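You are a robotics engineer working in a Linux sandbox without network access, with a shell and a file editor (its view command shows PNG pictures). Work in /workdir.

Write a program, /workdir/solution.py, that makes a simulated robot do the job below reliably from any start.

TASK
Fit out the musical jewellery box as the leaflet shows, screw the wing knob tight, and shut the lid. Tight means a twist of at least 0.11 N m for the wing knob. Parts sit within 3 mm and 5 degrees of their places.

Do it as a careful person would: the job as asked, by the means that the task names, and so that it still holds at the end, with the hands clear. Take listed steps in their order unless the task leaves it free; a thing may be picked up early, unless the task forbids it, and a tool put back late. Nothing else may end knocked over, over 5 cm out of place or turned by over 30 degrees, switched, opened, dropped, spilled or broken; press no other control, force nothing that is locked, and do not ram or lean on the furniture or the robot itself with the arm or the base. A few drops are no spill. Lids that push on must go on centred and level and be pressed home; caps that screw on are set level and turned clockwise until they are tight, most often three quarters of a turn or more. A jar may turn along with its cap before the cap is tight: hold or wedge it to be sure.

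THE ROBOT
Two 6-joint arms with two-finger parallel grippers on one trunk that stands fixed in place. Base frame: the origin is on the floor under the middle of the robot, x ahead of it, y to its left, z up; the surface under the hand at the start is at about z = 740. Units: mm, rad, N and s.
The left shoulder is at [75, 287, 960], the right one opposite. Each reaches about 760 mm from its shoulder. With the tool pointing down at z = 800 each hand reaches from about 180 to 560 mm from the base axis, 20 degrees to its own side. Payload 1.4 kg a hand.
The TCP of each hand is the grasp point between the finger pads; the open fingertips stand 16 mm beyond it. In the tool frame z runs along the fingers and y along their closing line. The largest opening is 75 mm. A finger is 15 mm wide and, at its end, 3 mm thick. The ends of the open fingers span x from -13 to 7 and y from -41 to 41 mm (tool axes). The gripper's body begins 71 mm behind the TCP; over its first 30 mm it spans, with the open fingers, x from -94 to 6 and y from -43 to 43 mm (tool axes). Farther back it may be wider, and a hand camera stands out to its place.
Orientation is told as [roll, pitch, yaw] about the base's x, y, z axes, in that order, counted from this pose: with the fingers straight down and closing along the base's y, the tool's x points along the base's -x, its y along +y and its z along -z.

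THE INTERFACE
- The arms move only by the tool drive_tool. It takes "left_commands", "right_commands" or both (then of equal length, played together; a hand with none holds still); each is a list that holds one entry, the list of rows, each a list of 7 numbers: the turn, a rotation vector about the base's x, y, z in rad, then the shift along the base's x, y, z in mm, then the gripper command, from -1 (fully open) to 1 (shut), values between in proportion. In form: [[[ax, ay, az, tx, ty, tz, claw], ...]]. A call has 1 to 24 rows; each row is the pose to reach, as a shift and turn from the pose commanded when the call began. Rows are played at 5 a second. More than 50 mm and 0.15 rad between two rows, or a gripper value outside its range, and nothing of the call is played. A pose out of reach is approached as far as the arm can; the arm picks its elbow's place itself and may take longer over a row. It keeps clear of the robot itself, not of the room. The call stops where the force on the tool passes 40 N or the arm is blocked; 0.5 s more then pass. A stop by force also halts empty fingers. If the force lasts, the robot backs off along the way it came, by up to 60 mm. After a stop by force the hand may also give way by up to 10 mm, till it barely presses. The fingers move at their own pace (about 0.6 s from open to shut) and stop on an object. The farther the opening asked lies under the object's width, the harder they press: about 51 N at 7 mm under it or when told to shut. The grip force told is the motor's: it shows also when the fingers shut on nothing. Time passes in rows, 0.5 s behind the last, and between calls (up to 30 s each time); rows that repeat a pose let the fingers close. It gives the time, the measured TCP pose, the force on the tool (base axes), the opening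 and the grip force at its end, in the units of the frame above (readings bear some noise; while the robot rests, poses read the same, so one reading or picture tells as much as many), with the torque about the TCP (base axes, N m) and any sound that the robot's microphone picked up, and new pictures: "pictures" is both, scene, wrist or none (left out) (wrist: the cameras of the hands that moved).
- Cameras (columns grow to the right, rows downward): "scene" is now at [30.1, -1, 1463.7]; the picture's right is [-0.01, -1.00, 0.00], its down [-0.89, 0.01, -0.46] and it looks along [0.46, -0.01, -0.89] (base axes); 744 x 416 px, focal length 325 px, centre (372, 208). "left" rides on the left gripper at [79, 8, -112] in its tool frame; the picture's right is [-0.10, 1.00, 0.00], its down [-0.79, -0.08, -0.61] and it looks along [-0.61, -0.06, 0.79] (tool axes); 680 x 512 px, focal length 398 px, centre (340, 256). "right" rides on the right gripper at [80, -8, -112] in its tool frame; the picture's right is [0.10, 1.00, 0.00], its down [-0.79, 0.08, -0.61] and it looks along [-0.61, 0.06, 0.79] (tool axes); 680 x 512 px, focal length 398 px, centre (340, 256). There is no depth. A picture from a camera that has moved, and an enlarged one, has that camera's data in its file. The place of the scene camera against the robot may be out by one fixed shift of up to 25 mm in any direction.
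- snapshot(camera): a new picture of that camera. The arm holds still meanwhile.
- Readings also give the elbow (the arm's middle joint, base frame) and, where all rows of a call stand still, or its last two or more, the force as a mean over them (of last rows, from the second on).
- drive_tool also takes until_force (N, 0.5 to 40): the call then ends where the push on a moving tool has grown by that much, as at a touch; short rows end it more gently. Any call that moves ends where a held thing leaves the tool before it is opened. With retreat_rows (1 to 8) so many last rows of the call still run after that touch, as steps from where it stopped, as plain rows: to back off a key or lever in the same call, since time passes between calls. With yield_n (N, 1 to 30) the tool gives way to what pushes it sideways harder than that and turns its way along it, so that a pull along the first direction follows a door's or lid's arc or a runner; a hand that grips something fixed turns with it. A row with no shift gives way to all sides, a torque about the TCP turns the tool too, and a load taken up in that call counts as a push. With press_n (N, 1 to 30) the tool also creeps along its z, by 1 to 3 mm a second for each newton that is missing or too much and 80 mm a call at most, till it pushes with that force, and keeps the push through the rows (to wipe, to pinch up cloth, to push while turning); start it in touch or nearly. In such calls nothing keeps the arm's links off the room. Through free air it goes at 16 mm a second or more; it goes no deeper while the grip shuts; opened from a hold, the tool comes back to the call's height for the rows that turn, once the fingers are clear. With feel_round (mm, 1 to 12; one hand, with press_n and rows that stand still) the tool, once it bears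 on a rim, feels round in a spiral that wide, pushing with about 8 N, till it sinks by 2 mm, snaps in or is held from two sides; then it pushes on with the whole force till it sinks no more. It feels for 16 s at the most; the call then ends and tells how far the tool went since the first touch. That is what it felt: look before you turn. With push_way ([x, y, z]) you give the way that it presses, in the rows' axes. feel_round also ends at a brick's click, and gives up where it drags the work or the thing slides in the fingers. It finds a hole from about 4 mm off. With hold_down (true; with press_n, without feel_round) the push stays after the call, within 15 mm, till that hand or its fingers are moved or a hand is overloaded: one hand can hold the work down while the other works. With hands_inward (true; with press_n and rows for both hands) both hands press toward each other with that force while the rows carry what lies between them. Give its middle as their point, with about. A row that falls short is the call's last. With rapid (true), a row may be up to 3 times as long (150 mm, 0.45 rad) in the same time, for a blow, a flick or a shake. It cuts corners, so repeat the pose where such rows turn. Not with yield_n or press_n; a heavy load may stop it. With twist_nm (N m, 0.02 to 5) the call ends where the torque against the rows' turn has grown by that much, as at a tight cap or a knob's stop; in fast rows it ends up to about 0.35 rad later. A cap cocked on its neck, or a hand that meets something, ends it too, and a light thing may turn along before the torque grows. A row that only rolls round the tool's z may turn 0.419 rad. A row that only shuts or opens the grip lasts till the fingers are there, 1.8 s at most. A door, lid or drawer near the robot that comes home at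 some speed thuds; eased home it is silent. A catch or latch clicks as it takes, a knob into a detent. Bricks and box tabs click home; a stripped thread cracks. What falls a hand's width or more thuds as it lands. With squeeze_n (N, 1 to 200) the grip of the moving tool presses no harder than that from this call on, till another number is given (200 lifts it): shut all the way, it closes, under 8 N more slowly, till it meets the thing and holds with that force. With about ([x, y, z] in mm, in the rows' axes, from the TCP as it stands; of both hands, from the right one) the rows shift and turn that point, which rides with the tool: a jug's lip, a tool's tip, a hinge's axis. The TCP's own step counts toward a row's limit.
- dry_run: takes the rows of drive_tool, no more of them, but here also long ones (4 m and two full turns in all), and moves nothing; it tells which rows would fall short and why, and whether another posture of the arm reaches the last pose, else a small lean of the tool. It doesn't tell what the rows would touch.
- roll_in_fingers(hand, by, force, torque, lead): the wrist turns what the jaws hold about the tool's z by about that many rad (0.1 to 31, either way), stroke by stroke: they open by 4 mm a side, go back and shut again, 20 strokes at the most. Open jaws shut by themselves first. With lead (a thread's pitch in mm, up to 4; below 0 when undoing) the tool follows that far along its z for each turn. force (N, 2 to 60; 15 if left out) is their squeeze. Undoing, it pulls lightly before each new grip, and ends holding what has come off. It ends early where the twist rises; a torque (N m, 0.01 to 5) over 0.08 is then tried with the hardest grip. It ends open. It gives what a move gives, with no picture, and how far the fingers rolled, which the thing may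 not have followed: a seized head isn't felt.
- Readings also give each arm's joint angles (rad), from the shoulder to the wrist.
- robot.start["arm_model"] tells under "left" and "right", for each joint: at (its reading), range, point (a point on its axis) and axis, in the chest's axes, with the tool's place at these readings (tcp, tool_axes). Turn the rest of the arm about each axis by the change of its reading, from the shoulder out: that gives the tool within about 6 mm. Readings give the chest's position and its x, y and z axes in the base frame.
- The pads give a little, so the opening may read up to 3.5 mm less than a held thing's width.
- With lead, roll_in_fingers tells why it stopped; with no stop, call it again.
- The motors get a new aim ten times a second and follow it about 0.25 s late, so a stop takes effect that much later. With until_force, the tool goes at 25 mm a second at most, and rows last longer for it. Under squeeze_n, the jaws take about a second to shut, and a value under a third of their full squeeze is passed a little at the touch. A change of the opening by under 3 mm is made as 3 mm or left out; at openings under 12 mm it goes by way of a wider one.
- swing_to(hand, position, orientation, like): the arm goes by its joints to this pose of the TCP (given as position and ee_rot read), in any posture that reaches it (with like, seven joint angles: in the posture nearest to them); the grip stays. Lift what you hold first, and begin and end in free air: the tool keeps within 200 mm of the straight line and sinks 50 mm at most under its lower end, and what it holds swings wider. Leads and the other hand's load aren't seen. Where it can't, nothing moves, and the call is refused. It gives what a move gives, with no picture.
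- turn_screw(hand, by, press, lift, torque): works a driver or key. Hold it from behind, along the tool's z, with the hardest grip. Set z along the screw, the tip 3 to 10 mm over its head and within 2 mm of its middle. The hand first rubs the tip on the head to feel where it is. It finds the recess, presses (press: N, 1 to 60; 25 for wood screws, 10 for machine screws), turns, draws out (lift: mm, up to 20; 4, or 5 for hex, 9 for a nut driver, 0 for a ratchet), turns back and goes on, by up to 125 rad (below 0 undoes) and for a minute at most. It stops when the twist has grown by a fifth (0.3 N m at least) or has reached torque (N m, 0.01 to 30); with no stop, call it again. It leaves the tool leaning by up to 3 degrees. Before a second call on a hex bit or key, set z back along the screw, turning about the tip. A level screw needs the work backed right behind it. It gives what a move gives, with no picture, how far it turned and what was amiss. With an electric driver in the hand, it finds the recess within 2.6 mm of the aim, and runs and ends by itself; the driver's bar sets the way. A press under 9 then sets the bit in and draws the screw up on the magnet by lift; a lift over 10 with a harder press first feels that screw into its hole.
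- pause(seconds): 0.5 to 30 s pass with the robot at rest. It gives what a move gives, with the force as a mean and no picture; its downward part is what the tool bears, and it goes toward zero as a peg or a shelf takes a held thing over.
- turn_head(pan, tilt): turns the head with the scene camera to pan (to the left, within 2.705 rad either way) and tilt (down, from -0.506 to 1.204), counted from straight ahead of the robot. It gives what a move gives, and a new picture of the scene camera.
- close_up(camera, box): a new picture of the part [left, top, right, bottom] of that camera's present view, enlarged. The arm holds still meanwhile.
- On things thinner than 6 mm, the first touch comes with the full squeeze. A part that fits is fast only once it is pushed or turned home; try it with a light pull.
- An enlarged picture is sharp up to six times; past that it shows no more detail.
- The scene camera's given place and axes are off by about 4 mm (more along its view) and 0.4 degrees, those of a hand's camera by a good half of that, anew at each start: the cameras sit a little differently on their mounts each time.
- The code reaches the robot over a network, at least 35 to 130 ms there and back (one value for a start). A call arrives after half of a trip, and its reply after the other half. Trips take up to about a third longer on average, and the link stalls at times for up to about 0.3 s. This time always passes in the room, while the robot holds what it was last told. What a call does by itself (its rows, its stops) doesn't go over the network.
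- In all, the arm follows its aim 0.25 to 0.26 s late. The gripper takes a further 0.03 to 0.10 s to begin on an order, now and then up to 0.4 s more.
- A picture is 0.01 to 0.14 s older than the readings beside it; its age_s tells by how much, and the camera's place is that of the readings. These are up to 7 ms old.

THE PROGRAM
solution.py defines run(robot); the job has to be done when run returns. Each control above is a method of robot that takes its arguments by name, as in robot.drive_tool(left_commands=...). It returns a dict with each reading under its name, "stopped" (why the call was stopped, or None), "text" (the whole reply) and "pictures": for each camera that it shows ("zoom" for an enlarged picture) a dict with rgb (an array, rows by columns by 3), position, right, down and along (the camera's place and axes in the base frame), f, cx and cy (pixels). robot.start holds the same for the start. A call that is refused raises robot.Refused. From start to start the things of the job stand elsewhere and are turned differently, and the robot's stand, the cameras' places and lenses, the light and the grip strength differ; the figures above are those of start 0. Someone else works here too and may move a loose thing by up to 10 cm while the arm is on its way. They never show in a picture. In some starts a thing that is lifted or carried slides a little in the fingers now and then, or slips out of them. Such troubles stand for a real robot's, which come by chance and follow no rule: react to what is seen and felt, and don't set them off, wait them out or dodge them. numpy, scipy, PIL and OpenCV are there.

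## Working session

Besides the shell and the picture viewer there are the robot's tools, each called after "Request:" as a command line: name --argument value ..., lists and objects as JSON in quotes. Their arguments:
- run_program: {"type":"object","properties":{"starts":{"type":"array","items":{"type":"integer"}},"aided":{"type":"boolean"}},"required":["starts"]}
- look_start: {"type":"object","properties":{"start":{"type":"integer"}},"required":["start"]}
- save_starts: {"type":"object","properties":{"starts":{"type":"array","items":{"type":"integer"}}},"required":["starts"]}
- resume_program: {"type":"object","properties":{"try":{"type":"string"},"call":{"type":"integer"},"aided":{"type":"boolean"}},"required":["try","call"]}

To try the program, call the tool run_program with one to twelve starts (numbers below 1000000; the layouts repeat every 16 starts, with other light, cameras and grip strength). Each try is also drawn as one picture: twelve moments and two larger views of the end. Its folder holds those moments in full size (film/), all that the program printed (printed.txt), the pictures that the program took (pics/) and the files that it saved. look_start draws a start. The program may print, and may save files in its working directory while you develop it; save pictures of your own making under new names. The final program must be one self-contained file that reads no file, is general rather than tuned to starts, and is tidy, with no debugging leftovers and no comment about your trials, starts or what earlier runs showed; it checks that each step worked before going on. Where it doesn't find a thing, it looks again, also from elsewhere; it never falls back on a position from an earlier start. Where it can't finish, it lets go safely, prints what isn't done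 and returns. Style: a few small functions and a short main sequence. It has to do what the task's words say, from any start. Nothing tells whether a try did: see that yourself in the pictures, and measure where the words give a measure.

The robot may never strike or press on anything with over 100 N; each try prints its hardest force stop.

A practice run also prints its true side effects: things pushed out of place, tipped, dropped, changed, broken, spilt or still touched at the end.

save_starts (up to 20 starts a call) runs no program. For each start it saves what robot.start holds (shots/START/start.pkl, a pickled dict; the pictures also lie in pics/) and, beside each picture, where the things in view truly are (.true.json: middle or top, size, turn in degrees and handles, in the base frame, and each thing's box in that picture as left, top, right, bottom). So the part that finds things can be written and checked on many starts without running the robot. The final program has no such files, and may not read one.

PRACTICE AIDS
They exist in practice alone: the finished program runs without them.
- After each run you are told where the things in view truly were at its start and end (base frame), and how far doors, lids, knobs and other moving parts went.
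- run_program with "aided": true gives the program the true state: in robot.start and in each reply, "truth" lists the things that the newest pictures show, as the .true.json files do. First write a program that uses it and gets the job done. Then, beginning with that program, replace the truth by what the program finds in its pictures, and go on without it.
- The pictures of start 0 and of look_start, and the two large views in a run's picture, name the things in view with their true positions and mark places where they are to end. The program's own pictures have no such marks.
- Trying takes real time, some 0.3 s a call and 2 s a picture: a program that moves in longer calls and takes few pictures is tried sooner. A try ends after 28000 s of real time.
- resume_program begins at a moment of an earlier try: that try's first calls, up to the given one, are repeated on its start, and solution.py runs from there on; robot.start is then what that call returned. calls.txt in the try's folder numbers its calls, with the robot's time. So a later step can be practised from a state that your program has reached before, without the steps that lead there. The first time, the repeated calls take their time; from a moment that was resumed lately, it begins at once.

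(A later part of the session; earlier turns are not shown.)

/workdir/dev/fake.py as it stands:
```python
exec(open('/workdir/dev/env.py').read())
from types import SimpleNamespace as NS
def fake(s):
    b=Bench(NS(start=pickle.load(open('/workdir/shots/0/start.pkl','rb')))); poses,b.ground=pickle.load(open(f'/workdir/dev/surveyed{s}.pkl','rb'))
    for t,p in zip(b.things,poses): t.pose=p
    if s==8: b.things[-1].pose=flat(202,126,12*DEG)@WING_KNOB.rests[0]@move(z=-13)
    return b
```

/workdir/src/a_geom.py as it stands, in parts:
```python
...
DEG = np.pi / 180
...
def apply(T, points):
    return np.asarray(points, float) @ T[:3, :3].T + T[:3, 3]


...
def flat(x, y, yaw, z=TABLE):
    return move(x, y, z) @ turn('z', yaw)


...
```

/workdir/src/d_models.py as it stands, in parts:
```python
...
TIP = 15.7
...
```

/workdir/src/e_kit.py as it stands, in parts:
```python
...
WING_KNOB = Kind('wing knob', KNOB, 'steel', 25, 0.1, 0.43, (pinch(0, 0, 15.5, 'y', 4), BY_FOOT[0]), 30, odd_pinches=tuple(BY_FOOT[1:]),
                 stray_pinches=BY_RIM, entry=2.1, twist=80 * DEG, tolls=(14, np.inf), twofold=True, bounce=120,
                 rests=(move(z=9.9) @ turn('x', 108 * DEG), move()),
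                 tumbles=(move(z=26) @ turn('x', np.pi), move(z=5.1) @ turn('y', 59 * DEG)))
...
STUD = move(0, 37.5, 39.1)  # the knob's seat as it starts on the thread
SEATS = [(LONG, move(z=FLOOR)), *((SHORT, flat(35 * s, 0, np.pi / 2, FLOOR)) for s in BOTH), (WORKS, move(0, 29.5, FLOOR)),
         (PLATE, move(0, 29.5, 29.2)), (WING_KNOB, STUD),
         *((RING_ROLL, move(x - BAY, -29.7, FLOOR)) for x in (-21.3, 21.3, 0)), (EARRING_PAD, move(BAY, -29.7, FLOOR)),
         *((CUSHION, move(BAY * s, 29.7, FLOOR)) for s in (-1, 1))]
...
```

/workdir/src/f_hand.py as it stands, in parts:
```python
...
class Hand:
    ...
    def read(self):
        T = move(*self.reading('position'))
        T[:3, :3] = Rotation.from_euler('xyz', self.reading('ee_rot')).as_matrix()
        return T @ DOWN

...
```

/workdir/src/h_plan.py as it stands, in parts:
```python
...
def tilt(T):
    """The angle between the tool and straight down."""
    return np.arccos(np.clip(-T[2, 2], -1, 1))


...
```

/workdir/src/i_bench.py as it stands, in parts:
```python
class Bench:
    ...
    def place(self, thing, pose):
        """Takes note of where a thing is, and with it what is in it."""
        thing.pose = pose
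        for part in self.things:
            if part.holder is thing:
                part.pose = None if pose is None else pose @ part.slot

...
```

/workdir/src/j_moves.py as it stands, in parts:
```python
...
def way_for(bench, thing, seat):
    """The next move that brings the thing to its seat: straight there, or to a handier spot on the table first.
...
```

View /tmp/p.png

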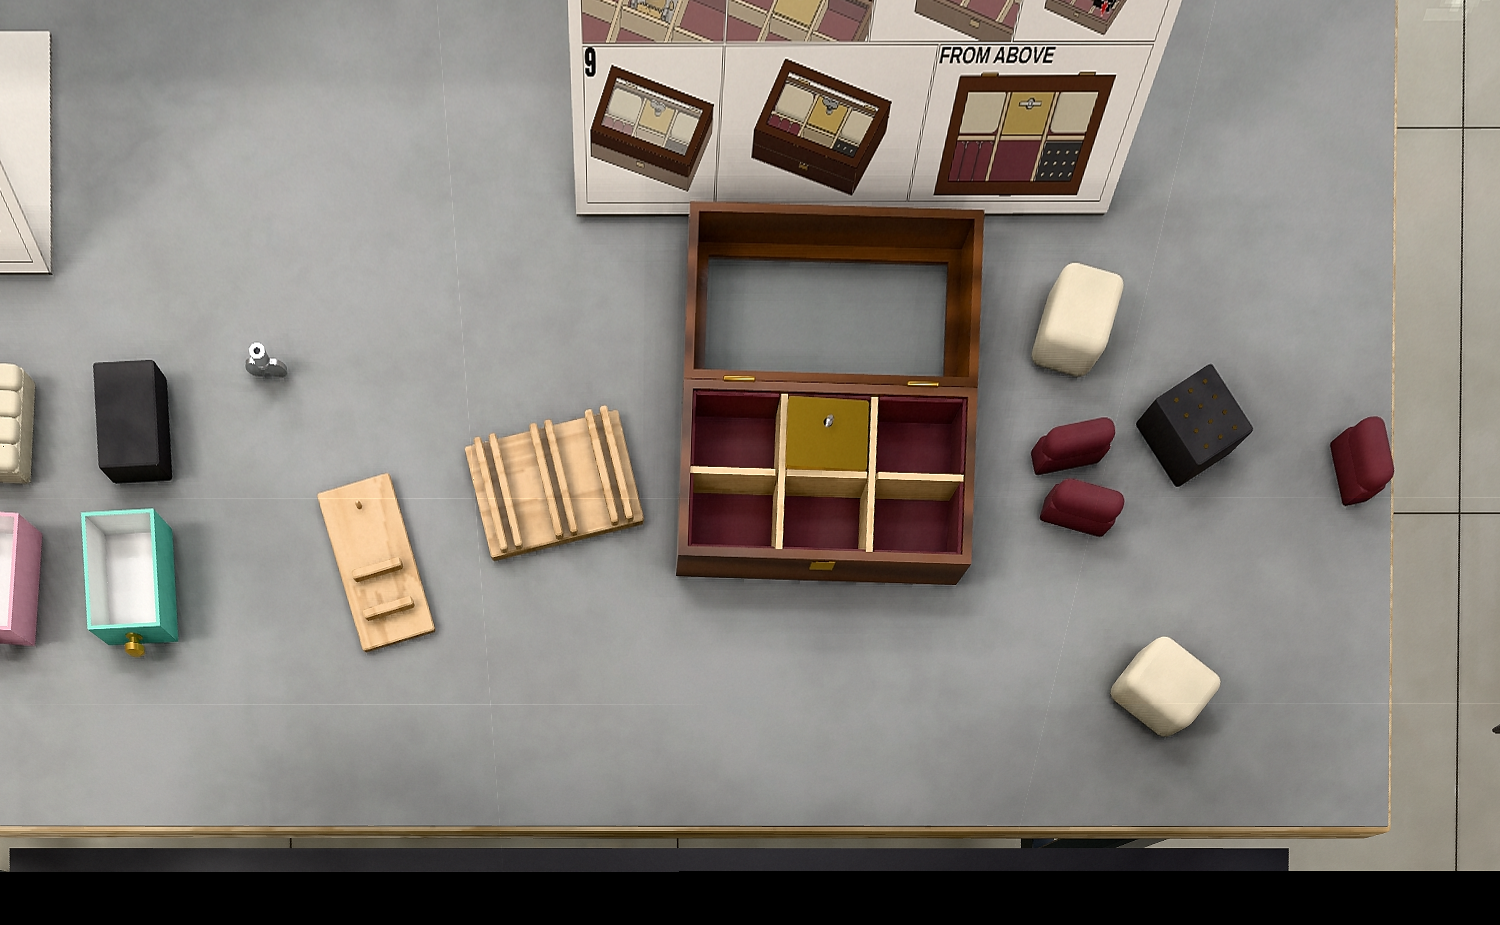

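```bash
cd /workdir; sed -n 200,567p src/j_moves.py
```

```text
        if support < 0.22:
            raise Trouble(f'the {thing.kind.name} is not to be seen in the {giver.side} hand')
    taker.glide(pose @ put.grasp, 3)
    taker.settle(pose @ put.grasp, 1)
    if thing.kind.twist and put.width < 6:
        ray = shut_round_wings(taker, 6)
        taker.glide(taker.pose @ move(*15 * ray), 2)  # up against the foot, whose distance the camera can't tell
        put = replace(put, grasp=raised(put.grasp, -2))
    taker.seize(thing, replace(put, askew=put.grasp))
    giver.load = None
    giver.grip(min(pick.width + 12, 75))
    giver.glide(giver.pose @ move(z=-50), 6)
    bench.park(giver)
    taker.check_load(taker.look())


def let_go(hand, gap):
    """Opens the fingers and draws them up; fingers that are hemmed in give way and come up a little first."""
    hand.slacken()
    hand.load = None
    for _ in range(4):
        hand.grip(gap)
        if hand.gap > gap - 4:
            break
        note('hemmed', hand.gap, gap)
        hand.grip(hand.gap - 5)
        hand.glide(raised(hand.pose, 7), 3)
    hand.glide(raised(hand.pose, 10), 4)
    hand.rise(40)


def set_down(bench, hold):
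    """Sets the load down on the table."""
    hand, thing = hold.hand, hold.hand.load
    bench.reach(hand, hold.place @ inv(hand.held))
    hand.check_load(hand.look())
    hand.glide(raised(hold.place @ inv(hand.held), 14), 6)
    hand.peck(hold.place, hand.held, 8)
    T = hand.pose @ hand.held
    thing.pose, thing.fallen = flat(*T[:2, 3], heading(T)), thing.kind.plank
    let_go(hand, hold.gap)


def likeliest(misses, play):
    """The spot, beside where an opening with that play is seen, that is most worth a try after these misses.

    Each miss is a spot, with a hint of the way from there to the opening."""
    def hits(spots):
        return np.exp(-cdist(np.divide(spots, play), SPOTS / play) ** 3)

    odds = (1 + (SPOTS ** 2).sum(1)) ** -2
    for spot, hint in misses:
        odds *= (1 - 0.8 * hits([spot])[0]) * (1 + 0.6 * np.tanh((SPOTS - spot) @ hint))
    return np.r_[SPOTS[(hits(SPOTS) @ odds).argmax()], 0]


def landing(hand, point, place, aim):
    """Where a point of the tool has come to rest against a place, and its drift on the way to its aim there."""
    spot, arc = (inv(place) @ hand.pose @ point)[:3, 3], levers(hand.side, hand.q, point)[1, :3] @ place[:3, :3]
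    return spot, spot - aim - arc / arc[2] * (spot - aim)[2]


def enter(bench, hand, seat, misses):
    """Pecks with the load at its opening till it is in; gives the end that has borne more.

    Each miss shows which end has caught and how far aside; a divider then also moves away from that end's wall."""
    def rim():
        return raised(bench.box.pose @ seat, kind.entry)

    kind = hand.load.kind
    reach, play = kind.shape.high[0], (2.2, 0.65) if kind.plank else (1.1, 1.1)
    mends = {end: np.zeros(3) for end in BOTH}
    for _ in range(12):
        bench.sight(hand, bench.box, 4)
        aims = {end: likeliest(misses[end], play) for end in BOTH}
        for end in BOTH:
            if kind.plank:
                aims[end][0] = np.clip(0.6 * (len(misses[-1]) - len(misses[1])), -5, 5)
            aims[end] += mends[end]
        note('aims', aims[1], aims[-1])
        height = hand.peck(rim() @ move(*(aims[1] + aims[-1]) / 2) @ turn('z', (aims[1] - aims[-1])[1] / (2 * reach)), hand.held, 7)
        x, y, _ = hand.reading('torque') @ rim()[:3, :3]
        caught = 1 if y < 0 else -1
        if height + 0.5 * hand.reading('contact_force')[2] + 25 * np.hypot(x, y) < -2.8:
            return caught
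        risen = kind.plank and hand.pivot(caught * reach, rim()[2, 3] + 1)
        bench.sight(hand, bench.box, 4)
        for end in [caught] if kind.plank else BOTH:
            spot, drift = landing(hand, hand.held @ move(end * reach, 0, -risen), rim() @ move(end * reach), aims[end])
            note('miss', end, spot, drift, float(risen))
            misses[end].append((spot[:2], np.clip((3 * y, -3 * x), -1, 1) * (0.4 if kind.plank else 1)))
            mends[end] = 0.4 * mends[end] - 0.6 * drift
        hand.dip(height - 10, hand.held)
    raise Trouble(f'the {kind.name} does not go in')


def find_stud(hand, rim, ray, misses):
    """Pecks with the knob, first beside the hole to learn its height along the camera's ray; true once it sinks onto the stud."""
    error = hand.peck(move(*4 * hand.pose[:2, 1]) @ rim, hand.held, 7)
    if abs(error) > 6:
        return False
    hand.held = hand.grasped = move(*ray * error / -(hand.pose[2, :3] @ ray)) @ hand.held
    mend = np.zeros(3)
    for _ in range(6):
        aim = likeliest(misses, (1.1, 1.1)) + mend
        if hand.peck(rim @ move(*aim), hand.held) < -1.1:
            return True
        spot, drift = landing(hand, hand.held, rim, aim)
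        misses.append((spot[:2], (0, 0)))
        mend = 0.5 * (mend - drift)
    return False


def thread_on(bench, hand, seat, misses):
    """Finds the stud with the knob and turns that as far as the arm allows; true if it has stayed on, else it is turned free."""
    def turning(angles):
        return list(takewhile(lambda q: leeway(q) > 0.04, (hand.solve(axis @ turn('z', a) @ inv(hand.held)) for a in np.radians(angles))))

    bench.sight(hand, bench.box, 4)
    rim, ray = raised(bench.box.pose @ seat, WING_KNOB.entry), hand.held[:3, 3] - hand.mount[:3, 3]
    found = find_stud(hand, rim, ray, misses)
    spy(bench, hand, 'in' if found else 'out')
    axis = flat(*(hand.pose @ hand.held)[:2, 3], heading(rim), rim[2, 3] - 2.5) if found else hand.pose @ hand.held
    path, free = turning(range(0, -181, -5)) * found, turning(range(0, 31, 5))
    if path:
        hand.follow(path, 2.5)
        bench.sight(hand, bench.box, 6)
        off = between(bench.box.pose @ seat, hand.pose @ hand.held)
        note('thread', 5 * len(path) - 5, off, hand.reading('contact_force'))
        spy(bench, hand, 'turned')
        if norm(np.cross(off[:3], hand.pose[:3, :3] @ ray)) < 3 * norm(ray):
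            return True
    hand.follow(path[::-1] + free or [hand.q])
    hand.glide(raised(hand.pose, 11), 4)
    return False


def push_down(bench, hand, seat, rise):
    """Takes the load, which is in its opening, down to that height over its seat, pushing if it sticks; false if it has caught."""
    for press in (0, 3):
        hand.glide(raised(bench.box.pose @ seat @ inv(hand.held), rise - 1), 3, press)
        note('down', press, between(bench.box.pose @ seat, hand.pose @ hand.held), hand.reading('torque'))
        if (hand.pose @ hand.held - bench.box.pose @ seat)[2, 3] < max(rise + 2.5, hand.load.kind.drop):
            break
    hand.slacken()
    bench.sight(hand, bench.box, 4)
    off = between(bench.box.pose @ seat, hand.pose @ hand.held)
    note('release', off)
    return off[2] < rise + 7 and norm(off[3:]) < 8 * DEG


def seat_in(bench, thing, seat, hand, grasp):
    """Takes note that a thing is at its seat, and of where to look at it from; a divider's tilt shows only from the side."""
    thing.holder, thing.slot, thing.pose, thing.fallen = bench.box, seat, bench.box.pose @ seat, False
    T = raised(thing.pose @ grasp, 65 if thing.kind.plank else 50)
    poses = [T @ turn('z', roll) @ move(30) for roll in (1.1, -1.1, 0.7, -0.7)] if thing.kind.plank else [T]
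    thing.lookout = hand, inv(bench.box.pose) @ min(poses, key=lambda T: effort(hand, T, [0]))


def bring_in(bench, hold):
    """Lowers the load into the box and lets it go there."""
    hand, thing, kind = hold.hand, hold.hand.load, hold.hand.load.kind
    seat, high, misses = inv(bench.box.pose) @ hold.place, max(kind.entry + 24, 46), {end: [] for end in BOTH}
    free = kind is RING_ROLL and not bench.seated(kind, move(-BAY, seat[1, 3]))
    outward = np.sign(round(seat[0, 3] + BAY)) * free  # an outer roll goes in free and then hugs its wall

    def tool(height):
        return raised(bench.box.pose @ seat @ inv(hand.held), height)

    bench.reach(hand, tool(0))
    hand.glide(tool(high))
    bench.sight(hand, bench.box, 15)
    hand.glide(tool(high - 8), 5)
    for _ in range(2 if kind.plank else 3):
        hand.glide(tool(kind.entry + 11), 5)
        if kind.twist and thread_on(bench, hand, seat, misses[1]):
            seat = flat(*seat[:2, 3], heading(inv(bench.box.pose) @ hand.pose @ hand.held), seat[2, 3])
            break
        if not kind.twist:
            end = enter(bench, hand, move(-2.5 * outward) @ seat, misses)
            if push_down(bench, hand, move(2 * outward) @ seat, hold.rise):
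                break
            if kind.plank:
                hand.pivot(end * kind.shape.high[0], (bench.box.pose @ seat)[2, 3] + kind.entry)
    else:
        raise Trouble(f'the {kind.name} does not go in')
    seat_in(bench, thing, seat, hand, inv(hand.held))
    let_go(hand, hold.gap)


def touching(bench, thing, points, cant):
    """The hand and the tool's poses that best take shut fingertips through these points by a thing; None if there is no way.

    cant is the angle by which the tips lead."""
    ahead, ways = np.subtract(points[1], points[0]), []
    canted = nudge(move(), np.r_[0, 0, 0, cant * np.cross(ahead, (0, 0, 1)) / norm(ahead)])
    for hand, lean in product(bench.hands, np.radians(range(-20, 51, 10))):
        for extra, yaw in ((0, heading(bench.box.pose) + np.pi / 2), (2, bearing(hand, thing.pose))):
            tool = canted @ flat(0, 0, yaw, 6 * abs(np.sin(lean))) @ turn('y', -lean) @ DOWN @ move(z=-TIP)
            poses = [move(*point) @ tool for point in points]
            ways.append((max(effort(hand, T) for T in poses) + extra, hand, poses))
    return next(((hand, poses) for cost, hand, poses in sorted(ways, key=lambda way: way[0]) if cost < np.inf and all(
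        clearance(raised(T, 3), 0, bench.obstacles(hand, thing if k else None)) > 0.3 for k, T in enumerate(poses))), None)


def rub(bench, thing, points, press=0, cant=0):
    """Brings shut fingertips down by a thing and takes them through these points, pressing down with so many N; true if done."""
    way, anchor = touching(bench, thing, points, cant), thing.holder or thing
    if way is None:
        return False
    hand, poses = way[0], inv(anchor.pose) @ way[1]
    hand.grip(60)
    bench.reach(hand, anchor.pose @ poses[0])
    hand.glide(raised(anchor.pose @ poses[0], 45))
    bench.sight(hand, anchor, 20)
    first, *others = anchor.pose @ poses
    hand.grip(0, SOFT)
    hand.glide(raised(first, 12 if press else 30))
    hand.settle(first, 1, over=(8, 35))
    hand.glide(raised(first, -0.75 * press), 3)
    hand.glide(hand.pose, 3, press)
    note('touch', apply(hand.pose, (0, 0, TIP)) - apply(first, (0, 0, TIP)), hand.reading('contact_force'))
    for T in others:
        hand.glide(T, 2, press)
    note('rubbed', apply(hand.pose, (0, 0, TIP)) - apply(T, (0, 0, TIP)), hand.reading('contact_force'))
    hand.slacken()
    hand.glide(raised(hand.pose, 15), 4)
    hand.rise(30)
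    hand.grip(60)
    return True


def press_home(bench, thing, found):
    """Presses a part that sits askew down at its highest spot, working it to and fro toward its seat."""
    shape = thing.kind.shape
    sides = [-1] if thing.kind is PLATE else BOTH  # the cover would tip under a push at its back
    spot = max(((*shape.high[:2] * 0.6 * signs, shape.high[2]) for signs in product(BOTH, sides)), key=lambda spot: apply(found, spot)[2])
    top, home = apply(found, spot), apply(thing.pose, spot)
    way = np.r_[(home - top)[:2], 0] / norm((home - top)[:2])
    note('pressed', top - home)
    thing.presses += 1
    rub(bench, thing, [top, home + 3 * way, home - way], press=4)


def shove(bench, thing, place):
    """Pushes a roll that stands in its bay sideways to a place, low down; true if the fingertips get in behind it."""
    off = (inv(place) @ thing.pose)[0, 3]
    thing.presses += 1
    return any(rub(bench, thing, apply(place, [(off + np.sign(off) * room, 0, 5), (np.sign(off) * 11, 0, 5)]), cant=0.18)
               for room in (18, 15.5))


def stir(bench, thing):
    """Pushes a thing that has fallen into the box toward the middle of its bay, or of the lid, which also turns it."""
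    points = apply(thing.pose, thing.kind.shape.points)
    middle = points.mean(0)
    x, y, _ = min(apply(bench.box.pose, [*product((-BAY, 0, BAY), (-29.7, 29.7, 135), [0])]) - middle, key=norm)
    for angle, aside in product((0, 0.5, -0.5, 1, -1, 1.5, -1.5), (7, -7, 13, -13)):
        lane = flat(*middle[:2], np.arctan2(y, x) + angle, points[:, 2].min() + 3) @ move(y=aside)
        near = min((x for x, y, _ in apply(inv(lane), points) if abs(y) < 4), default=None)
        if near is not None and rub(bench, thing, apply(lane, [(near - 8, 0, 0), (near + 10, 0, 0)])):
            return


def excess(thing, found):
    """By how many mm a part that is found in that pose stands higher over its seat than it may."""
    corners = thing.kind.shape.corners
    return (apply(found, corners) - apply(thing.pose, corners))[:, 2].max() - thing.kind.proud * (1 + 0.15 * thing.presses)


def adopt(bench, thing):
    """Works a thing that has fallen nearly into a free seat home without lifting it; false if it lies too far off for that."""
    kind, found = thing.kind, thing.pose
    choice = grasps(kind.pinches, range(-50, 51, 10), [0])
    for seat in (seat for other, seat in SEATS if other is kind and not bench.seated(kind, seat)):
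        for put in seatings(bench, thing, seat, choice, 0.5):
            off = between(move(), inv(put.place) @ found)
            aside = kind is RING_ROLL and off[2] < 4 and 2.5 < abs(off[0]) < 46
            if norm(off[int(aside):2]) > 6 or off[2] > 15 or norm(off[3:5]) > 22 * DEG or abs(off[5]) > 16 * DEG:
                continue
            if aside and (thing.presses > 3 or not shove(bench, thing, put.place)):
                break
            seat_in(bench, thing, seat @ turn('z', heading(inv(bench.box.pose @ seat) @ put.place)), put.hand, put.grasp)
            note('adopt', off, aside)
            if not aside and excess(thing, found) < 0:
                thing.lookout = None
            elif not aside and (thing.presses > 2 or kind in (WORKS, WING_KNOB)):
                thing.pose, thing.slot, thing.fallen = found, inv(bench.box.pose) @ found, True
                return False
            elif not aside:
                press_home(bench, thing, found)
            return True
    return False


def secure(bench, thing):
    """Sees whether a part sits well in the box and presses it home if not; false if it has to be looked for anew."""
    kind = thing.kind
    while thing.lookout:
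        hand, T = thing.lookout[0], bench.box.pose @ thing.lookout[1]
        if norm(between(hand.pose, T) * (1, 1, 1, 80, 80, 80)) > 25:
            bench.park(bench.other(hand))
            bench.go(hand, T)
        found, support = bench.inspect(hand, thing)
        seen, over = support > (0.52 if kind.squeeze == SOFT else 0.35), excess(thing, found)
        note('proud', over + kind.proud)
        tell(bench, thing)
        if seen and over < 0:
            thing.lookout = None
        elif seen and over < 11 and thing.presses < 3 and kind not in (WORKS, WING_KNOB):
            press_home(bench, thing, found)
        else:
            thing.lose(thing.pose)
            return False
    return True


def put_aside(bench, hand):
    """Sets the load on the table, upright if it can be, else however it sits in the fingers."""
    thing, ways = hand.load, []
    corners = np.vstack([apply(hand.held, thing.kind.shape.corners), gripper(round(hand.gap)).corners])
    for spot, (extra, tool) in product(bench.spots(thing, 8), ((0, inv(hand.held)), (30, turn('y', -0.2) @ DOWN))):
        T = spot @ turn('z', -heading(tool @ hand.held)) @ tool
        T = move(*(spot - T @ hand.held)[:2, 3], TABLE + 1 - apply(T, corners)[:, 2].min()) @ T
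        ways.append((extra + effort(hand, T) + 100 * (clearance(T, 75, bench.obstacles(hand)) < 3), T))
    T = min(ways, key=lambda way: way[0])[1]
    bench.reach(hand, T)
    hand.glide(raised(T, 14))
    hand.peck(raised(T @ hand.held, -1), hand.held, 8)
    thing.lose(hand.pose @ hand.held)
    let_go(hand, min(hand.width + 20, 75))


def move_on(bench, thing, seat):
    """Makes the next move that brings a thing to its seat."""
    pick, meet, put = way_for(bench, thing, seat)
    if pick is None:
        if thing.holder is bench.box:
            stir(bench, thing)
        thing.mislay()
        raise Trouble(f'no hand can take the {thing.kind.name}')
    hold, failures = put if pick.hand.load else pick, thing.failures
    thing.failures += ((hold.hand, hold.place @ hold.askew),) if hold else ()  # till the move is through
    if not pick.hand.load:
        take(bench, thing, pick)
    elif put is None:
        put_aside(bench, pick.hand)
    elif meet is not None:
        pass_over(bench, pick, meet, put)
        if thing.kind.tolls[1] == np.inf:
            set_down(bench, put)
    elif put.place[2, 3] < TABLE + 2:
        set_down(bench, put)
    else:
        bring_in(bench, put)
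    thing.failures = failures


def fit(bench, kind, seat):
    """Brings a thing of this kind to its seat in the box."""
    for _ in range(20):
        thing = bench.seated(kind, seat) or bench.fetchable(kind)
        if thing in bench.contents():
            if secure(bench, thing):
                return thing
        elif thing.holder is not bench.box or not adopt(bench, thing):
            move_on(bench, thing, seat)
    raise Trouble(f'the {kind.name} does not get to its seat')
```

```bash
cd /workdir; cat src/k_knob.py src/m_main.py; cat dev/env.py
```

```text
# ---------------------------------------------------------------- the wing knob

TIGHT = 0.17  # N m of twist beyond that of the free-running knob
ROLLS = np.linspace(0, np.pi, 13)  # the rolls in a stroke at which the twist is read
LAG = 60 * DEG  # how far the wings may trail the fingers and still be taken between them


def spanner(knob, hand, lean):
    """The pose of fingertips that stand over the knob, leaning outward, and the gap that its wings need."""
    gap = 14 + 8 * np.tan(lean)
    T = flat(*knob[:2, 3], bearing(hand, knob), knob[2, 3] + 16 + (gap / 2 - 2) * np.sin(lean))
    return T @ turn('y', -lean) @ DOWN @ move(z=3 - TIP), gap


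def stroke_plan(bench, knob):
    """The hand, the lean and the first roll for the easiest half turns of the knob."""
    def cost(hand, lean, first):
        poses = [spanner(knob.pose, hand, lean)[0] @ turn('z', first + roll) for roll in ROLLS[::2]]
        room = min(leeway(hand.solve(raised(T, height))) for T in poses for height in (-5, 30))
        free = room > 0.03 and all(clearance(T, 44, bench.obstacles(hand, knob)) > 2 for T in poses)
        return (0.1 / room) ** 2 + (lean / 0.25) ** 2 + (norm((hand.pose - knob.pose)[:3, 3]) > 150) if free else np.inf

    plan = min(product(bench.hands, np.radians(range(0, 36, 5)), np.radians((-110, -90, -70))), key=lambda plan: cost(*plan))
    if cost(*plan) == np.inf:
        raise Trouble('no hand can turn the wing knob')
    return plan


def stroke(hand, path, usual):
    """Rolls the tool along the rest of a path, reading the twist; true if that rises by enough over the usual one."""
    for (start, end), twists in zip(pairwise(path), usual):
        hand.follow(np.linspace(start, end, 3)[1:])
        twist = abs(hand.reading('torque') @ hand.read[:3, 2])
        if twist > np.median(twists or 0.12) + TIGHT:
            note('tight', len(usual), twist, twists)
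            return True
        twists.append(twist)
    note('stroke', [round(float(u[-1]), 2) for u in usual if u])
    return False


def rehearse(bench, hand, tools):
    """Goes through the poses of a stroke in the air, backward; gives what the joints are off by, against the first pose."""
    paths = []
    bench.reach(hand, tools()[-1])
    for k in (-1, len(ROLLS) // 2, 0):
        hand.follow(np.linspace(hand.q, hand.solve(raised(tools()[k], 30)), 16)[1:])
        bench.sight(hand, bench.box, 15 if k < 0 else 8)
        paths.append(np.array([hand.solve(T) for T in tools()]))
    shares = np.array([np.interp(ROLLS, ROLLS[::6], row) for row in np.eye(3)[::-1]])
    return (shares[..., None] * paths).sum(0) - paths[-1]


def tighten(bench, knob):
    """Screws the knob down by half turns, its wings loose between the fingers, till it refuses twice or takes the box along."""
    hand, lean, first = stroke_plan(bench, knob)
    note('strokes', hand.side, lean / DEG, first / DEG)

    def tools():
        return [spanner(knob.pose, hand, lean)[0] @ turn('z', first + roll) for roll in ROLLS]

    hand.grip(44)
    mend, usual = rehearse(bench, hand, tools), [[] for _ in ROLLS]
    note('mend', [between(T, hand.place(hand.solve(T) + d)) for T, d in zip(tools(), mend)][6], [between(T, hand.place(hand.solve(T) + d)) for T, d in zip(tools(), mend)][12])
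    for _ in range(30):
        found, support = bench.inspect(hand, knob)
        if support < 0.35:
            knob.lose(knob.pose)
            raise Trouble('the wing knob is not on its stud')
        height = np.clip(knob.slot[2, 3] + 0.3 * (found - knob.pose)[2, 3] - 0.3, 34, 39)
        knob.slot = flat(*knob.slot[:2, 3], heading(inv(bench.box.pose) @ found), height)
        knob.pose = bench.box.pose @ knob.slot
        if len(knob.refusals) > 1 or any(between(bench.box.pose, before)[5] > 2.5 * DEG for before in knob.refusals):
            hand.rise(30)
            return
        wings = inv(tools()[0]) @ found
        start = np.searchsorted(ROLLS, (np.arctan2(wings[1, 0], wings[0, 0]) + LAG) % np.pi - LAG)
        path = [hand.solve(T) for T in tools()] + mend
        hand.follow([*np.linspace(hand.q, path[0], 4)[1:], *path[1:start + 1]])
        hand.grip(spanner(knob.pose, hand, lean)[1])
        knob.refusals = (*knob.refusals, bench.box.pose) if stroke(hand, path[start:], usual[start:]) else ()
        hand.slacken()
        hand.grip(44)
        note('start', int(start))
        hand.follow(path[np.argmin(np.linalg.norm(path - hand.q, axis=1))::-1])
    raise Trouble('the wing knob does not get tight')


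def screw_on(bench, kind, seat):
    tighten(bench, fit(bench, kind, seat))


# ---------------------------------------------------------------- recovering from trouble

TRIES = 8


def back_off(hand):
    """Draws the tool away from its work, stepping aside where the way is barred; empty fingers open a little first."""
    if hand.pose[0, 3] < 200 and abs(hand.pose[1, 3]) > 480:
        return
    if not hand.load and hand.gap < 60:
        hand.grip(hand.gap + 12)
    for aside in (None, move(z=25), move(0, -25 * SIDE[hand.side], 8), move(-25, 0, 8), move(25, 0, 8)):
        try:
            if aside is not None:
                hand.glide(aside @ hand.pose, 6)
            T = hand.pose
            back = 45 * (not hand.load and (T[2, 3] > TABLE + LIFT or tilt(T) > 45 * DEG))
            hand.rise(np.clip(TABLE + 120 - (T @ move(z=-back))[2, 3], 0, LIFT), back)
            break
        except Trouble as trouble:
            print(trouble)
    hand.resync()


def recover(bench, keep):
    """Frees the hands; a load stays in the fingers only if it is to be kept and is seen to sit well.

    A short divider may have turned unseen, so it is taken anew unless it was the box that moved."""
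    for hand in sorted(bench.hands, key=lambda hand: bool(hand.load)):
        back_off(hand)
    if bench.box.pose is None:
        bench.survey()
    elif any(hand.load and hand.load.kind is SHORT for hand in bench.hands):
        keep = False
    for hand in bench.hands:
        if hand.load:
            try:
                hand.check_load(hand.look())
            except Trouble:
                keep = False
            if not keep:
                put_aside(bench, hand)


def attempt(bench, step):
    """Carries out a step, and after trouble tries again; true once it is done."""
    trouble = None
    for count in range(TRIES):
        try:
            if trouble:
                recover(bench, keep=count % 3 > 0)
            if bench.box.pose is None or trouble:
                bench.look_round()
            step(bench)
            return True
        except Exception as error:
            trouble = error
            print(trouble)
            note('TROUBLE', trouble if isinstance(trouble, Trouble) else __import__('traceback').format_exc())
            tell(bench, None)
    return False


def stand_clear(bench):
    recover(bench, keep=False)
    bench.park(*bench.hands)


# ---------------------------------------------------------------- the main sequence

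def steps():
    for kind, seat in SEATS:
        verb, step = ('screw on', screw_on) if kind.twist else ('fit', fit)
        yield f'{verb} the {kind.name}', partial(step, kind=kind, seat=seat)
    yield 'shut the lid', shut
    yield 'put the box back', push_back


def run(robot):
    bench, todo = Bench(robot), list(steps())
    while todo and attempt(bench, todo[0][1]):
        todo.pop(0)
    attempt(bench, stand_clear)
    print('not done: ' + ', '.join(name for name, _ in todo) if todo else 'done')
import glob
for f in sorted(glob.glob('/workdir/src/*.py'))+['/workdir/dev/tools.py']: exec(compile(open(f).read(),f,'exec'))
```

```bash
cd /workdir; cat > /tmp/k2.py <<'EOF'
exec(open('/workdir/dev/fake.py').read())
def note(*a): pass
rng=np.random.default_rng(int(sys.argv[1]))
for n in range(6):
    s=12 if n==0 else int(rng.integers(16)); b=fake(s); B=b.box.pose
    for kind,seat in SEATS[:5]:
        t=next(t for t in b.things if t.kind is kind and t.holder is not b.box); t.holder,t.slot,t.pose=b.box,seat,B@seat
    k=b.things[-1]; g=b.ground[rng.integers(len(b.ground))] if n else (571,284)
    w=int(sys.argv[1])%2
    k.pose=flat(*g,rng.uniform(0,6))@WING_KNOB.tumbles[w]; k.fallen=True
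    t0=time.time()
    pick,meet,put=way_for(b,k,STUD)
    o='NONE' if pick is None else '%s w%g gap%g tilt%d grasp %s %s %s'%(pick.hand.side[0],pick.width,pick.gap,tilt(pick.place@pick.grasp)/DEG,apply(pick.grasp,(0,0,TIP)).round(1),'meet' if meet is not None else '',('put z%d tilt%d'%(put.place[2,3],tilt(put.place@put.grasp)/DEG)) if put else 'aside')
    print(w,'L%d'%s,g,o,'%.0fs'%(time.time()-t0),flush=True)
EOF
(OMP_NUM_THREADS=1 timeout 500 python3 /tmp/k2.py 0 > /tmp/a0 2>&1 & OMP_NUM_THREADS=1 timeout 500 python3 /tmp/k2.py 1 >/tmp/a1 2>&1; wait); cat /tmp/a0 /tmp/a1; cat src/l_lid.py
```

```text
0 L12 (571, 284) l w12 gap44 tilt22 grasp [ 0.  -0.6  1.6] meet put z740 tilt29 11s
0 L8 [320. -60.] NONE 3s
0 L1 [ 280. -440.] r w12 gap44 tilt22 grasp [ 0.  -0.6  1.6] meet put z740 tilt30 8s
0 L10 [480. 200.] l w12 gap44 tilt22 grasp [ 0.  -0.6  1.6] meet put z740 tilt29 7s
0 L15 [ 480. -120.] r w12 gap20 tilt7 grasp [-0.8  3.   1.2] meet put z740 tilt29 11s
0 L8 [ 500. -100.] NONE 1s
1 L12 (571, 284) l w4 gap36 tilt29 grasp [ 0.   0.  18.5]  put z740 tilt30 7s
1 L12 [500. -60.] NONE 1s
1 L13 [ 500. -320.] r w4 gap36 tilt38 grasp [ 0.   0.  17.6]  put z779 tilt19 1s
1 L13 [ 380. -240.] NONE 2s
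1 L4 [ 420. -300.] r w4 gap36 tilt18 grasp [ 0.   0.  19.4]  put z740 tilt40 6s
1 L1 [ 280. -340.] r w4 gap36 tilt18 grasp [ 0.   0.  19.4]  put z740 tilt40 8s


# ---------------------------------------------------------------- the lid

BALANCE = 73 * DEG  # the lid falls shut from below this angle and open from above it
OVERLAP = 24  # how far the fingers that carry the lid reach past its edge
BACK = 55  # how far a hand draws back to be clear of the lid


def lifting(spot, lean, flip):
    """The pose and the gap, for each angle of the lid, of fingers that hold it by a wall."""
    way = turn('x', lean) @ turn('z', np.pi / 2) if abs(spot[0]) > 100 else turn('y', lean)
    return lambda angle: (lid_at(angle) @ move(*spot, 9) @ way @ turn('z', flip) @ move(z=8 - TIP), 22)


def carrying(top, spot, swings, leans, flip):
    """The same for open fingers that carry an edge of the lid between them and at last slide out from under it."""
    def at(angle):
        swing, lean = (np.interp(angle, (0.2, top), ends[::-1]) for ends in (swings, leans))
        tipped = np.clip((BALANCE - angle) / (12 * DEG), 0, 1)
        gap = min(75, 33 * np.cos(lean) + (OVERLAP + 33 * abs(np.sin(lean))) * abs(np.tan(lean)) + 12)
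        inset = 1 / max(np.sin(swing) / (112 - abs(spot[0])), np.cos(swing) / (134.45 + spot[1]))
        edge = (move(*spot, 33 * (1 - tipped)) @ turn('z', np.sign(spot[0]) * swing)
                @ move(y=-inset) @ turn('x', -np.pi / 2 - lean))
        across = np.interp(tipped, (0, 1), (gap / 2 - 4 - OVERLAP * max(0, np.tan(lean)), -gap / 2))
        overlap = min(OVERLAP, (16 - spot[1]) * angle - 3)
        return lid_at(angle) @ edge @ move(0, across, overlap - TIP) @ turn('z', flip), gap
    return at


def lift_tracks():
    spots = [*product((-108.5, 108.5), (-55, -75, -100, -115)), *product((-92, -45, 0, 45, 92), [-131])]
    return [(40 / -spot[1], lifting(spot, lean, flip))
            for spot, lean, flip in product(spots, np.radians(range(-60, 61, 6)), (0, np.pi))]


def fork_tracks(top):
    choices = {(96, 118.5): (0, 20, 40, 55, 70, 85, 100), (96, 85): (45, 57, 70, 85, 100), (96, 60): (68, 90, 110),
               (45, 118.5): (0, 22, 45)}
    edges = [((x * s, -y), swings) for s in BOTH for (x, y), choice in choices.items()
             for swings in product(np.radians(choice), repeat=2) if abs(swings[0] - swings[1]) < 50 * DEG]
    return [(100 / -spot[1] + abs(swings[0] - swings[1]) + abs(leans[0]) + leans[1] + 0.7 * (np.cos(flip) * spot[0] < 0),
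             carrying(top, spot, swings, leans, flip))
            for (spot, swings), leans, flip in product(edges, np.radians([*product((-38, -24, -5, 18), (28, 42))]), (0, np.pi))]


def workable(bench, box, tracks, top, end):
    """The handiest tracks, each with its cost and hand, that keep clear of everything from the angle top to end."""
    def stances(track, count):
        T, gap = track(top)
        return [(T @ move(z=-BACK), gap, top)] + [(*track(angle), angle) for angle in np.linspace(top, end, count)]

    def cost(hand, poses):
        return (0.2 / max(min(leeway(hand.solve(box @ T)) for T, _, _ in poses), 0.01)) ** 2

    def clear(hand, poses):
        things = bench.obstacles(hand, bench.box, *bench.contents()) + [(BOX, box), (CONTENTS, box)]
        return cost(hand, poses) < 12 and all(
            clearance(box @ T, gap, things[:2]) > 6 and clearance(box @ T, gap, things[2:]) > 0.5
            and clearance(box @ T, gap + 8, [(LID, box @ lid_at(angle))]) > 2 for T, gap, angle in poses)

    rated = ((extra + cost(hand, poses), hand, track) for extra, track in tracks for poses in [stances(track, 4)] for hand in bench.hands)
    rated = sorted(((total + bench.box.misgiving(hand, track(np.pi)[0]), hand, track) for total, hand, track in rated if total < 12),
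                   key=lambda way: way[0])
    return [way for hand in bench.hands for way in islice(
        (way for way in rated if way[1] is hand and clear(hand, stances(way[2], 2 + int(5 * abs(top - end))))), 100)]


def lid_plan(bench, box):
    """How one hand raises the lid and the other takes it over: the cost, the angle for that, and each hand with its track."""
    best = [np.inf]
    for top in np.radians((98, 112, 126, 140, 152, 162)):
        lifts = workable(bench, box, lift_tracks(), top, np.pi)
        forks = workable(bench, box, fork_tracks(top), top, 0.04) if lifts else []
        arms = [[(*way, skeleton(way[1], [box @ way[2](top)[0] @ move(z=-back) for back in (0, BACK)])) for way in ways]
                for ways in (lifts, forks)]
        for (a, lifter, lift, one), (b, carrier, fork, other) in product(*arms):
            room = (cdist(one[:, :3], other[:, :3]) - one[:, 3:] - other[:, 3]).min() if lifter is not carrier else 0
            if room > 22 and (cost := a + b + 2 * top + (35 / room) ** 2) < best[0]:
                best = cost, top, lifter, lift, carrier, fork
    note('lid plan', box[:2, 3].round(), best[0], best[1:] and (round(best[1] / DEG), best[2].side))
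    return best


def fit_lid(bench, view, angles, spread, reach, variants=((0,) * 6,)):
    """The pose of the box, the support and the angle of the lid that fit a view best, from these first guesses."""
    view.blockers += [(CONTENTS, bench.box.pose, 0)]
    fits = [(*locate(view, with_lid(angle), bench.box.pose, spread, reach, variants), angle) for angle in angles]
    for step in np.radians((4, 2, 1)):
        T, _, angle = max(fits, key=lambda fit: fit[1])
        fits += [(*refine([view], with_lid(near), T, spread, (6, 4, 3, 2, 2), bench.box.pose)[:2], near)
                 for near in np.clip((angle - step, angle + step), 0, np.pi)]
    return max(fits, key=lambda fit: fit[1])


def watch_lid(bench, *angles):
    """Sees from the head where the box stands; gives the angle of its lid, which is near one of these."""
    view = head_view(bench.link, apply(bench.box.pose, np.vstack([with_lid(angle).corners for angle in angles])))
    view.pose = raised(view.pose, bench.rise)
    view.blockers = [(gripper(round(hand.gap)), hand.pose, 8) for hand in bench.hands]
    T, support, angle = fit_lid(bench, view, angles, (20, 20, 1, 0.003, 0.003, 0.1), 35,
                                [(0, 0, 0, 0, 0, yaw) for yaw in (-0.1, 0, 0.1)])
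    note('head lid', support, angle / DEG, between(bench.box.pose, T))
    if support < 0.35:
        raise Trouble('the lid is not to be seen')
    bench.place(bench.box, flat(*T[:2, 3], heading(T)))
    bench.box.kind = replace(JEWEL_BOX, shape=with_lid(angle))
    return angle


def sight_lid(bench, hand, angle, reach):
    """Mends the hand's pose by a look at the box with its lid near that angle; false if the box isn't seen."""
    view, other = hand.anchored(hand.look()), bench.other(hand)
    view.blockers += [(gripper(round(other.gap)), other.pose, 0)]
    T, support, angle = fit_lid(bench, view, [angle], reach * np.array([0.8, 0.8, 0.8, 0.002, 0.002, 0.002]), reach)
    note('lid', support, angle / DEG, between(bench.box.pose, T))
    if support > 0.45:
        hand.correct(bench.box.pose @ inv(T) @ hand.pose)
    return support > 0.45


def swing_lid(bench, hand, track, start, end, step, lift):
    """Takes the hand along its track, bearing so many N of the lid's weight."""
    angles = np.linspace(start, end, int(abs(end - start) / step) + 2)[1:]
    hand.follow([hand.solve(bench.box.pose @ track(angle)[0]) for angle in angles], -lift)


def pinch_lid(bench, hand, track):
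    """Takes the open lid by a wall."""
    T, gap = track(np.pi)
    bench.box.failures += ((hand, T),)  # till the lid is held
    hand.grip(gap)
    bench.reach(hand, bench.box.pose @ T)
    for height, reach in ((55, 25), (28, 5)):
        hand.glide(raised(bench.box.pose @ T, height))
        bench.sight(hand, bench.box, reach, 0.3)  # the camera may see it nearly edge on
    hand.glide(bench.box.pose @ T, 5)
    hand.settle(bench.box.pose @ T, 1.5)
    hand.slacken()
    hand.grip(0, 30)
    note('lid grip', hand.gap, hand.reading('finger_force'))
    if not 4.5 < hand.gap < 10:
        raise Trouble('the fingers missed the lid')
    bench.box.failures = bench.box.failures[:-1]


def fork_lid(bench, hand, track, angle):
    """Puts open fingers round the edge of the lid that the other hand holds up."""
    T, gap = track(angle)
    T = bench.box.pose @ T
    hand.grip(75)
    bench.go(hand, T @ move(z=-BACK))
    hand.glide(T @ move(z=10 - BACK), 6)
    if not sight_lid(bench, hand, angle, 20):
        raise Trouble('the raised lid is not to be seen')
    hand.glide(T @ move(z=20 - BACK), 5)
    hand.glide(T, 5)
    hand.grip(gap)


def lower_lid(bench, hand, track, top):
    stops = [top, *(angle for angle in np.radians((135, 118, 100, 85, 70, 58, 42, 32, 22, 12)) if angle < top - 4 * DEG)]
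    for start, end in pairwise(stops):
        hand.grip(track(start)[1])
        swing_lid(bench, hand, track, start, end, 2.5 * DEG, 1.0 * (end < BALANCE))
        if 35 * DEG < end < 45 * DEG:
            sight_lid(bench, hand, end, 8)
            tell(bench, None)
    hand.settle(bench.box.pose @ track(stops[-1])[0], 1.5)
    tell(bench, None)
    for start, end in pairwise(np.radians((12, 8, 4, 0))):
        swing_lid(bench, hand, track, start, end, 0.6 * DEG, 1)
        tell(bench, None)
    hand.glide(hand.pose @ move(z=-30), 6)


def pass_lid_down(bench, top, lifter, lift, carrier, fork):
    """One hand raises the lid, and the other takes it over and lets it down."""
    pinch_lid(bench, lifter, lift)
    try:
        swing_lid(bench, lifter, lift, np.pi, top, 3 * DEG, 2.5)
        tell(bench, None)
        angle = watch_lid(bench, *top + np.radians((-8, 0, 8, 16)))
        if lifter.gap < 4.5 or abs(angle - top) > 20 * DEG:
            raise Trouble('the lid has slipped')
        fork_lid(bench, carrier, fork, angle)
    except Trouble:
        bench.box.failures += (lifter, lift(np.pi)[0]), (carrier, fork(np.pi)[0])
        back_off(carrier)
        bench.park(carrier)
        if lifter.gap > 4.5:
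            swing_lid(bench, lifter, lift, top, np.pi, 3 * DEG, 2.5)
        raise
    tell(bench, None)
    lifter.slacken()
    lifter.grip(24)
    lifter.glide(lifter.pose @ move(z=-BACK), 6)
    bench.park(lifter)
    lower_lid(bench, carrier, fork, angle)
    bench.box.kind = replace(JEWEL_BOX, shape=with_lid(0))


def lid_angle(bench):
    bench.park(*bench.hands)
    return watch_lid(bench, 0, 10 * DEG, np.pi)


def nearer_places(bench):
    """Poses to which the open box can be drawn toward the robot, along one of its sides."""
    box = bench.box.pose
    way = min((s * box[:3, k] for k in (0, 1) for s in BOTH), key=lambda axis: axis[0])
    others = np.vstack([apply(t.pose, t.kind.shape.points) for t in bench.standing(bench.box, *bench.contents())])
    return list(takewhile(lambda T: T[0, 3] > 360 and OPEN_BOX.distance(apply(inv(T), others[others[:, 0] < box[0, 3] + 100])) > 5,
                          (move(*way * distance) @ box for distance in (28, 60, 90, 120, 150))))


def draw_box(bench, goal):
    """Slides the box to the goal by its lid."""
    ways = [(cost + effort(hand, goal @ track(np.pi)[0]), hand, track)
            for cost, hand, track in workable(bench, bench.box.pose, lift_tracks(), 170 * DEG, np.pi)]
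    cost, hand, track = min(ways, key=lambda way: way[0], default=(np.inf, None, None))
    if cost == np.inf:
        raise Trouble('the box cannot be drawn nearer')
    pinch_lid(bench, hand, track)
    bench.home = bench.box.pose if bench.home is None else bench.home
    hand.glide(raised(goal @ track(np.pi)[0], 2), 4)
    bench.place(bench.box, goal)
    let_go(hand, 24)


def shut(bench):
    """Shuts the lid; a box that stands too far off for that is first drawn nearer."""
    while lid_angle(bench) > np.pi / 2:
        plan, goal = lid_plan(bench, bench.box.pose), None
        bound = plan[0] - 2.5
        for T in nearer_places(bench):
            if bound > 8 and (cost := lid_plan(bench, T)[0]) < bound:
                bound, goal = cost - 1.5, T
        if goal is not None:
            draw_box(bench, goal)
        elif plan[0] < np.inf:
            pass_lid_down(bench, *plan[1:])
            break
        else:
            raise Trouble('no hands can shut the lid')
    if lid_angle(bench) > 2.5 * DEG:
        raise Trouble('the lid is not shut')


def push_back(bench):
    """Pushes the shut box back to where it stood, if it was drawn nearer."""
    for _ in range(4):
        away = np.zeros(2) if bench.home is None else apply(inv(bench.box.pose), bench.home[:3, 3])[:2]
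        if norm(away) < 32:
            return
        quarter = round(np.arctan2(away[1], away[0]) * 2 / np.pi)
        face = bench.box.pose @ turn('z', quarter * np.pi / 2) @ move((-120, -75)[quarter % 2], 0, 22)
        ways = [(hand, [face @ move(along) @ turn('y', -lean) @ turn('z', roll) @ DOWN @ move(z=-TIP)
                        for along in (-20, abs(away).max() + 3)])
                for hand, lean, roll in product(bench.hands, np.radians((20, 30)), np.radians((-90, 90)))]
        hand, (start, end) = min(ways, key=lambda way: sum(
            effort(way[0], T) + 100 * (clearance(T, 12, bench.obstacles(way[0])[:2]) < 8) for T in way[1]))
        hand.grip(12)
        bench.reach(hand, start)
        hand.glide(start)
        hand.glide(end, 5)
        bench.place(bench.box, move(*between(start, end)[:3] - 30 * face[:3, 0]) @ bench.box.pose)
        hand.glide(move(*-20 * face[:3, 0]) @ end)
        hand.glide(raised(hand.pose, LIFT))
        lid_angle(bench)
    raise Trouble('the box does not go back')
```

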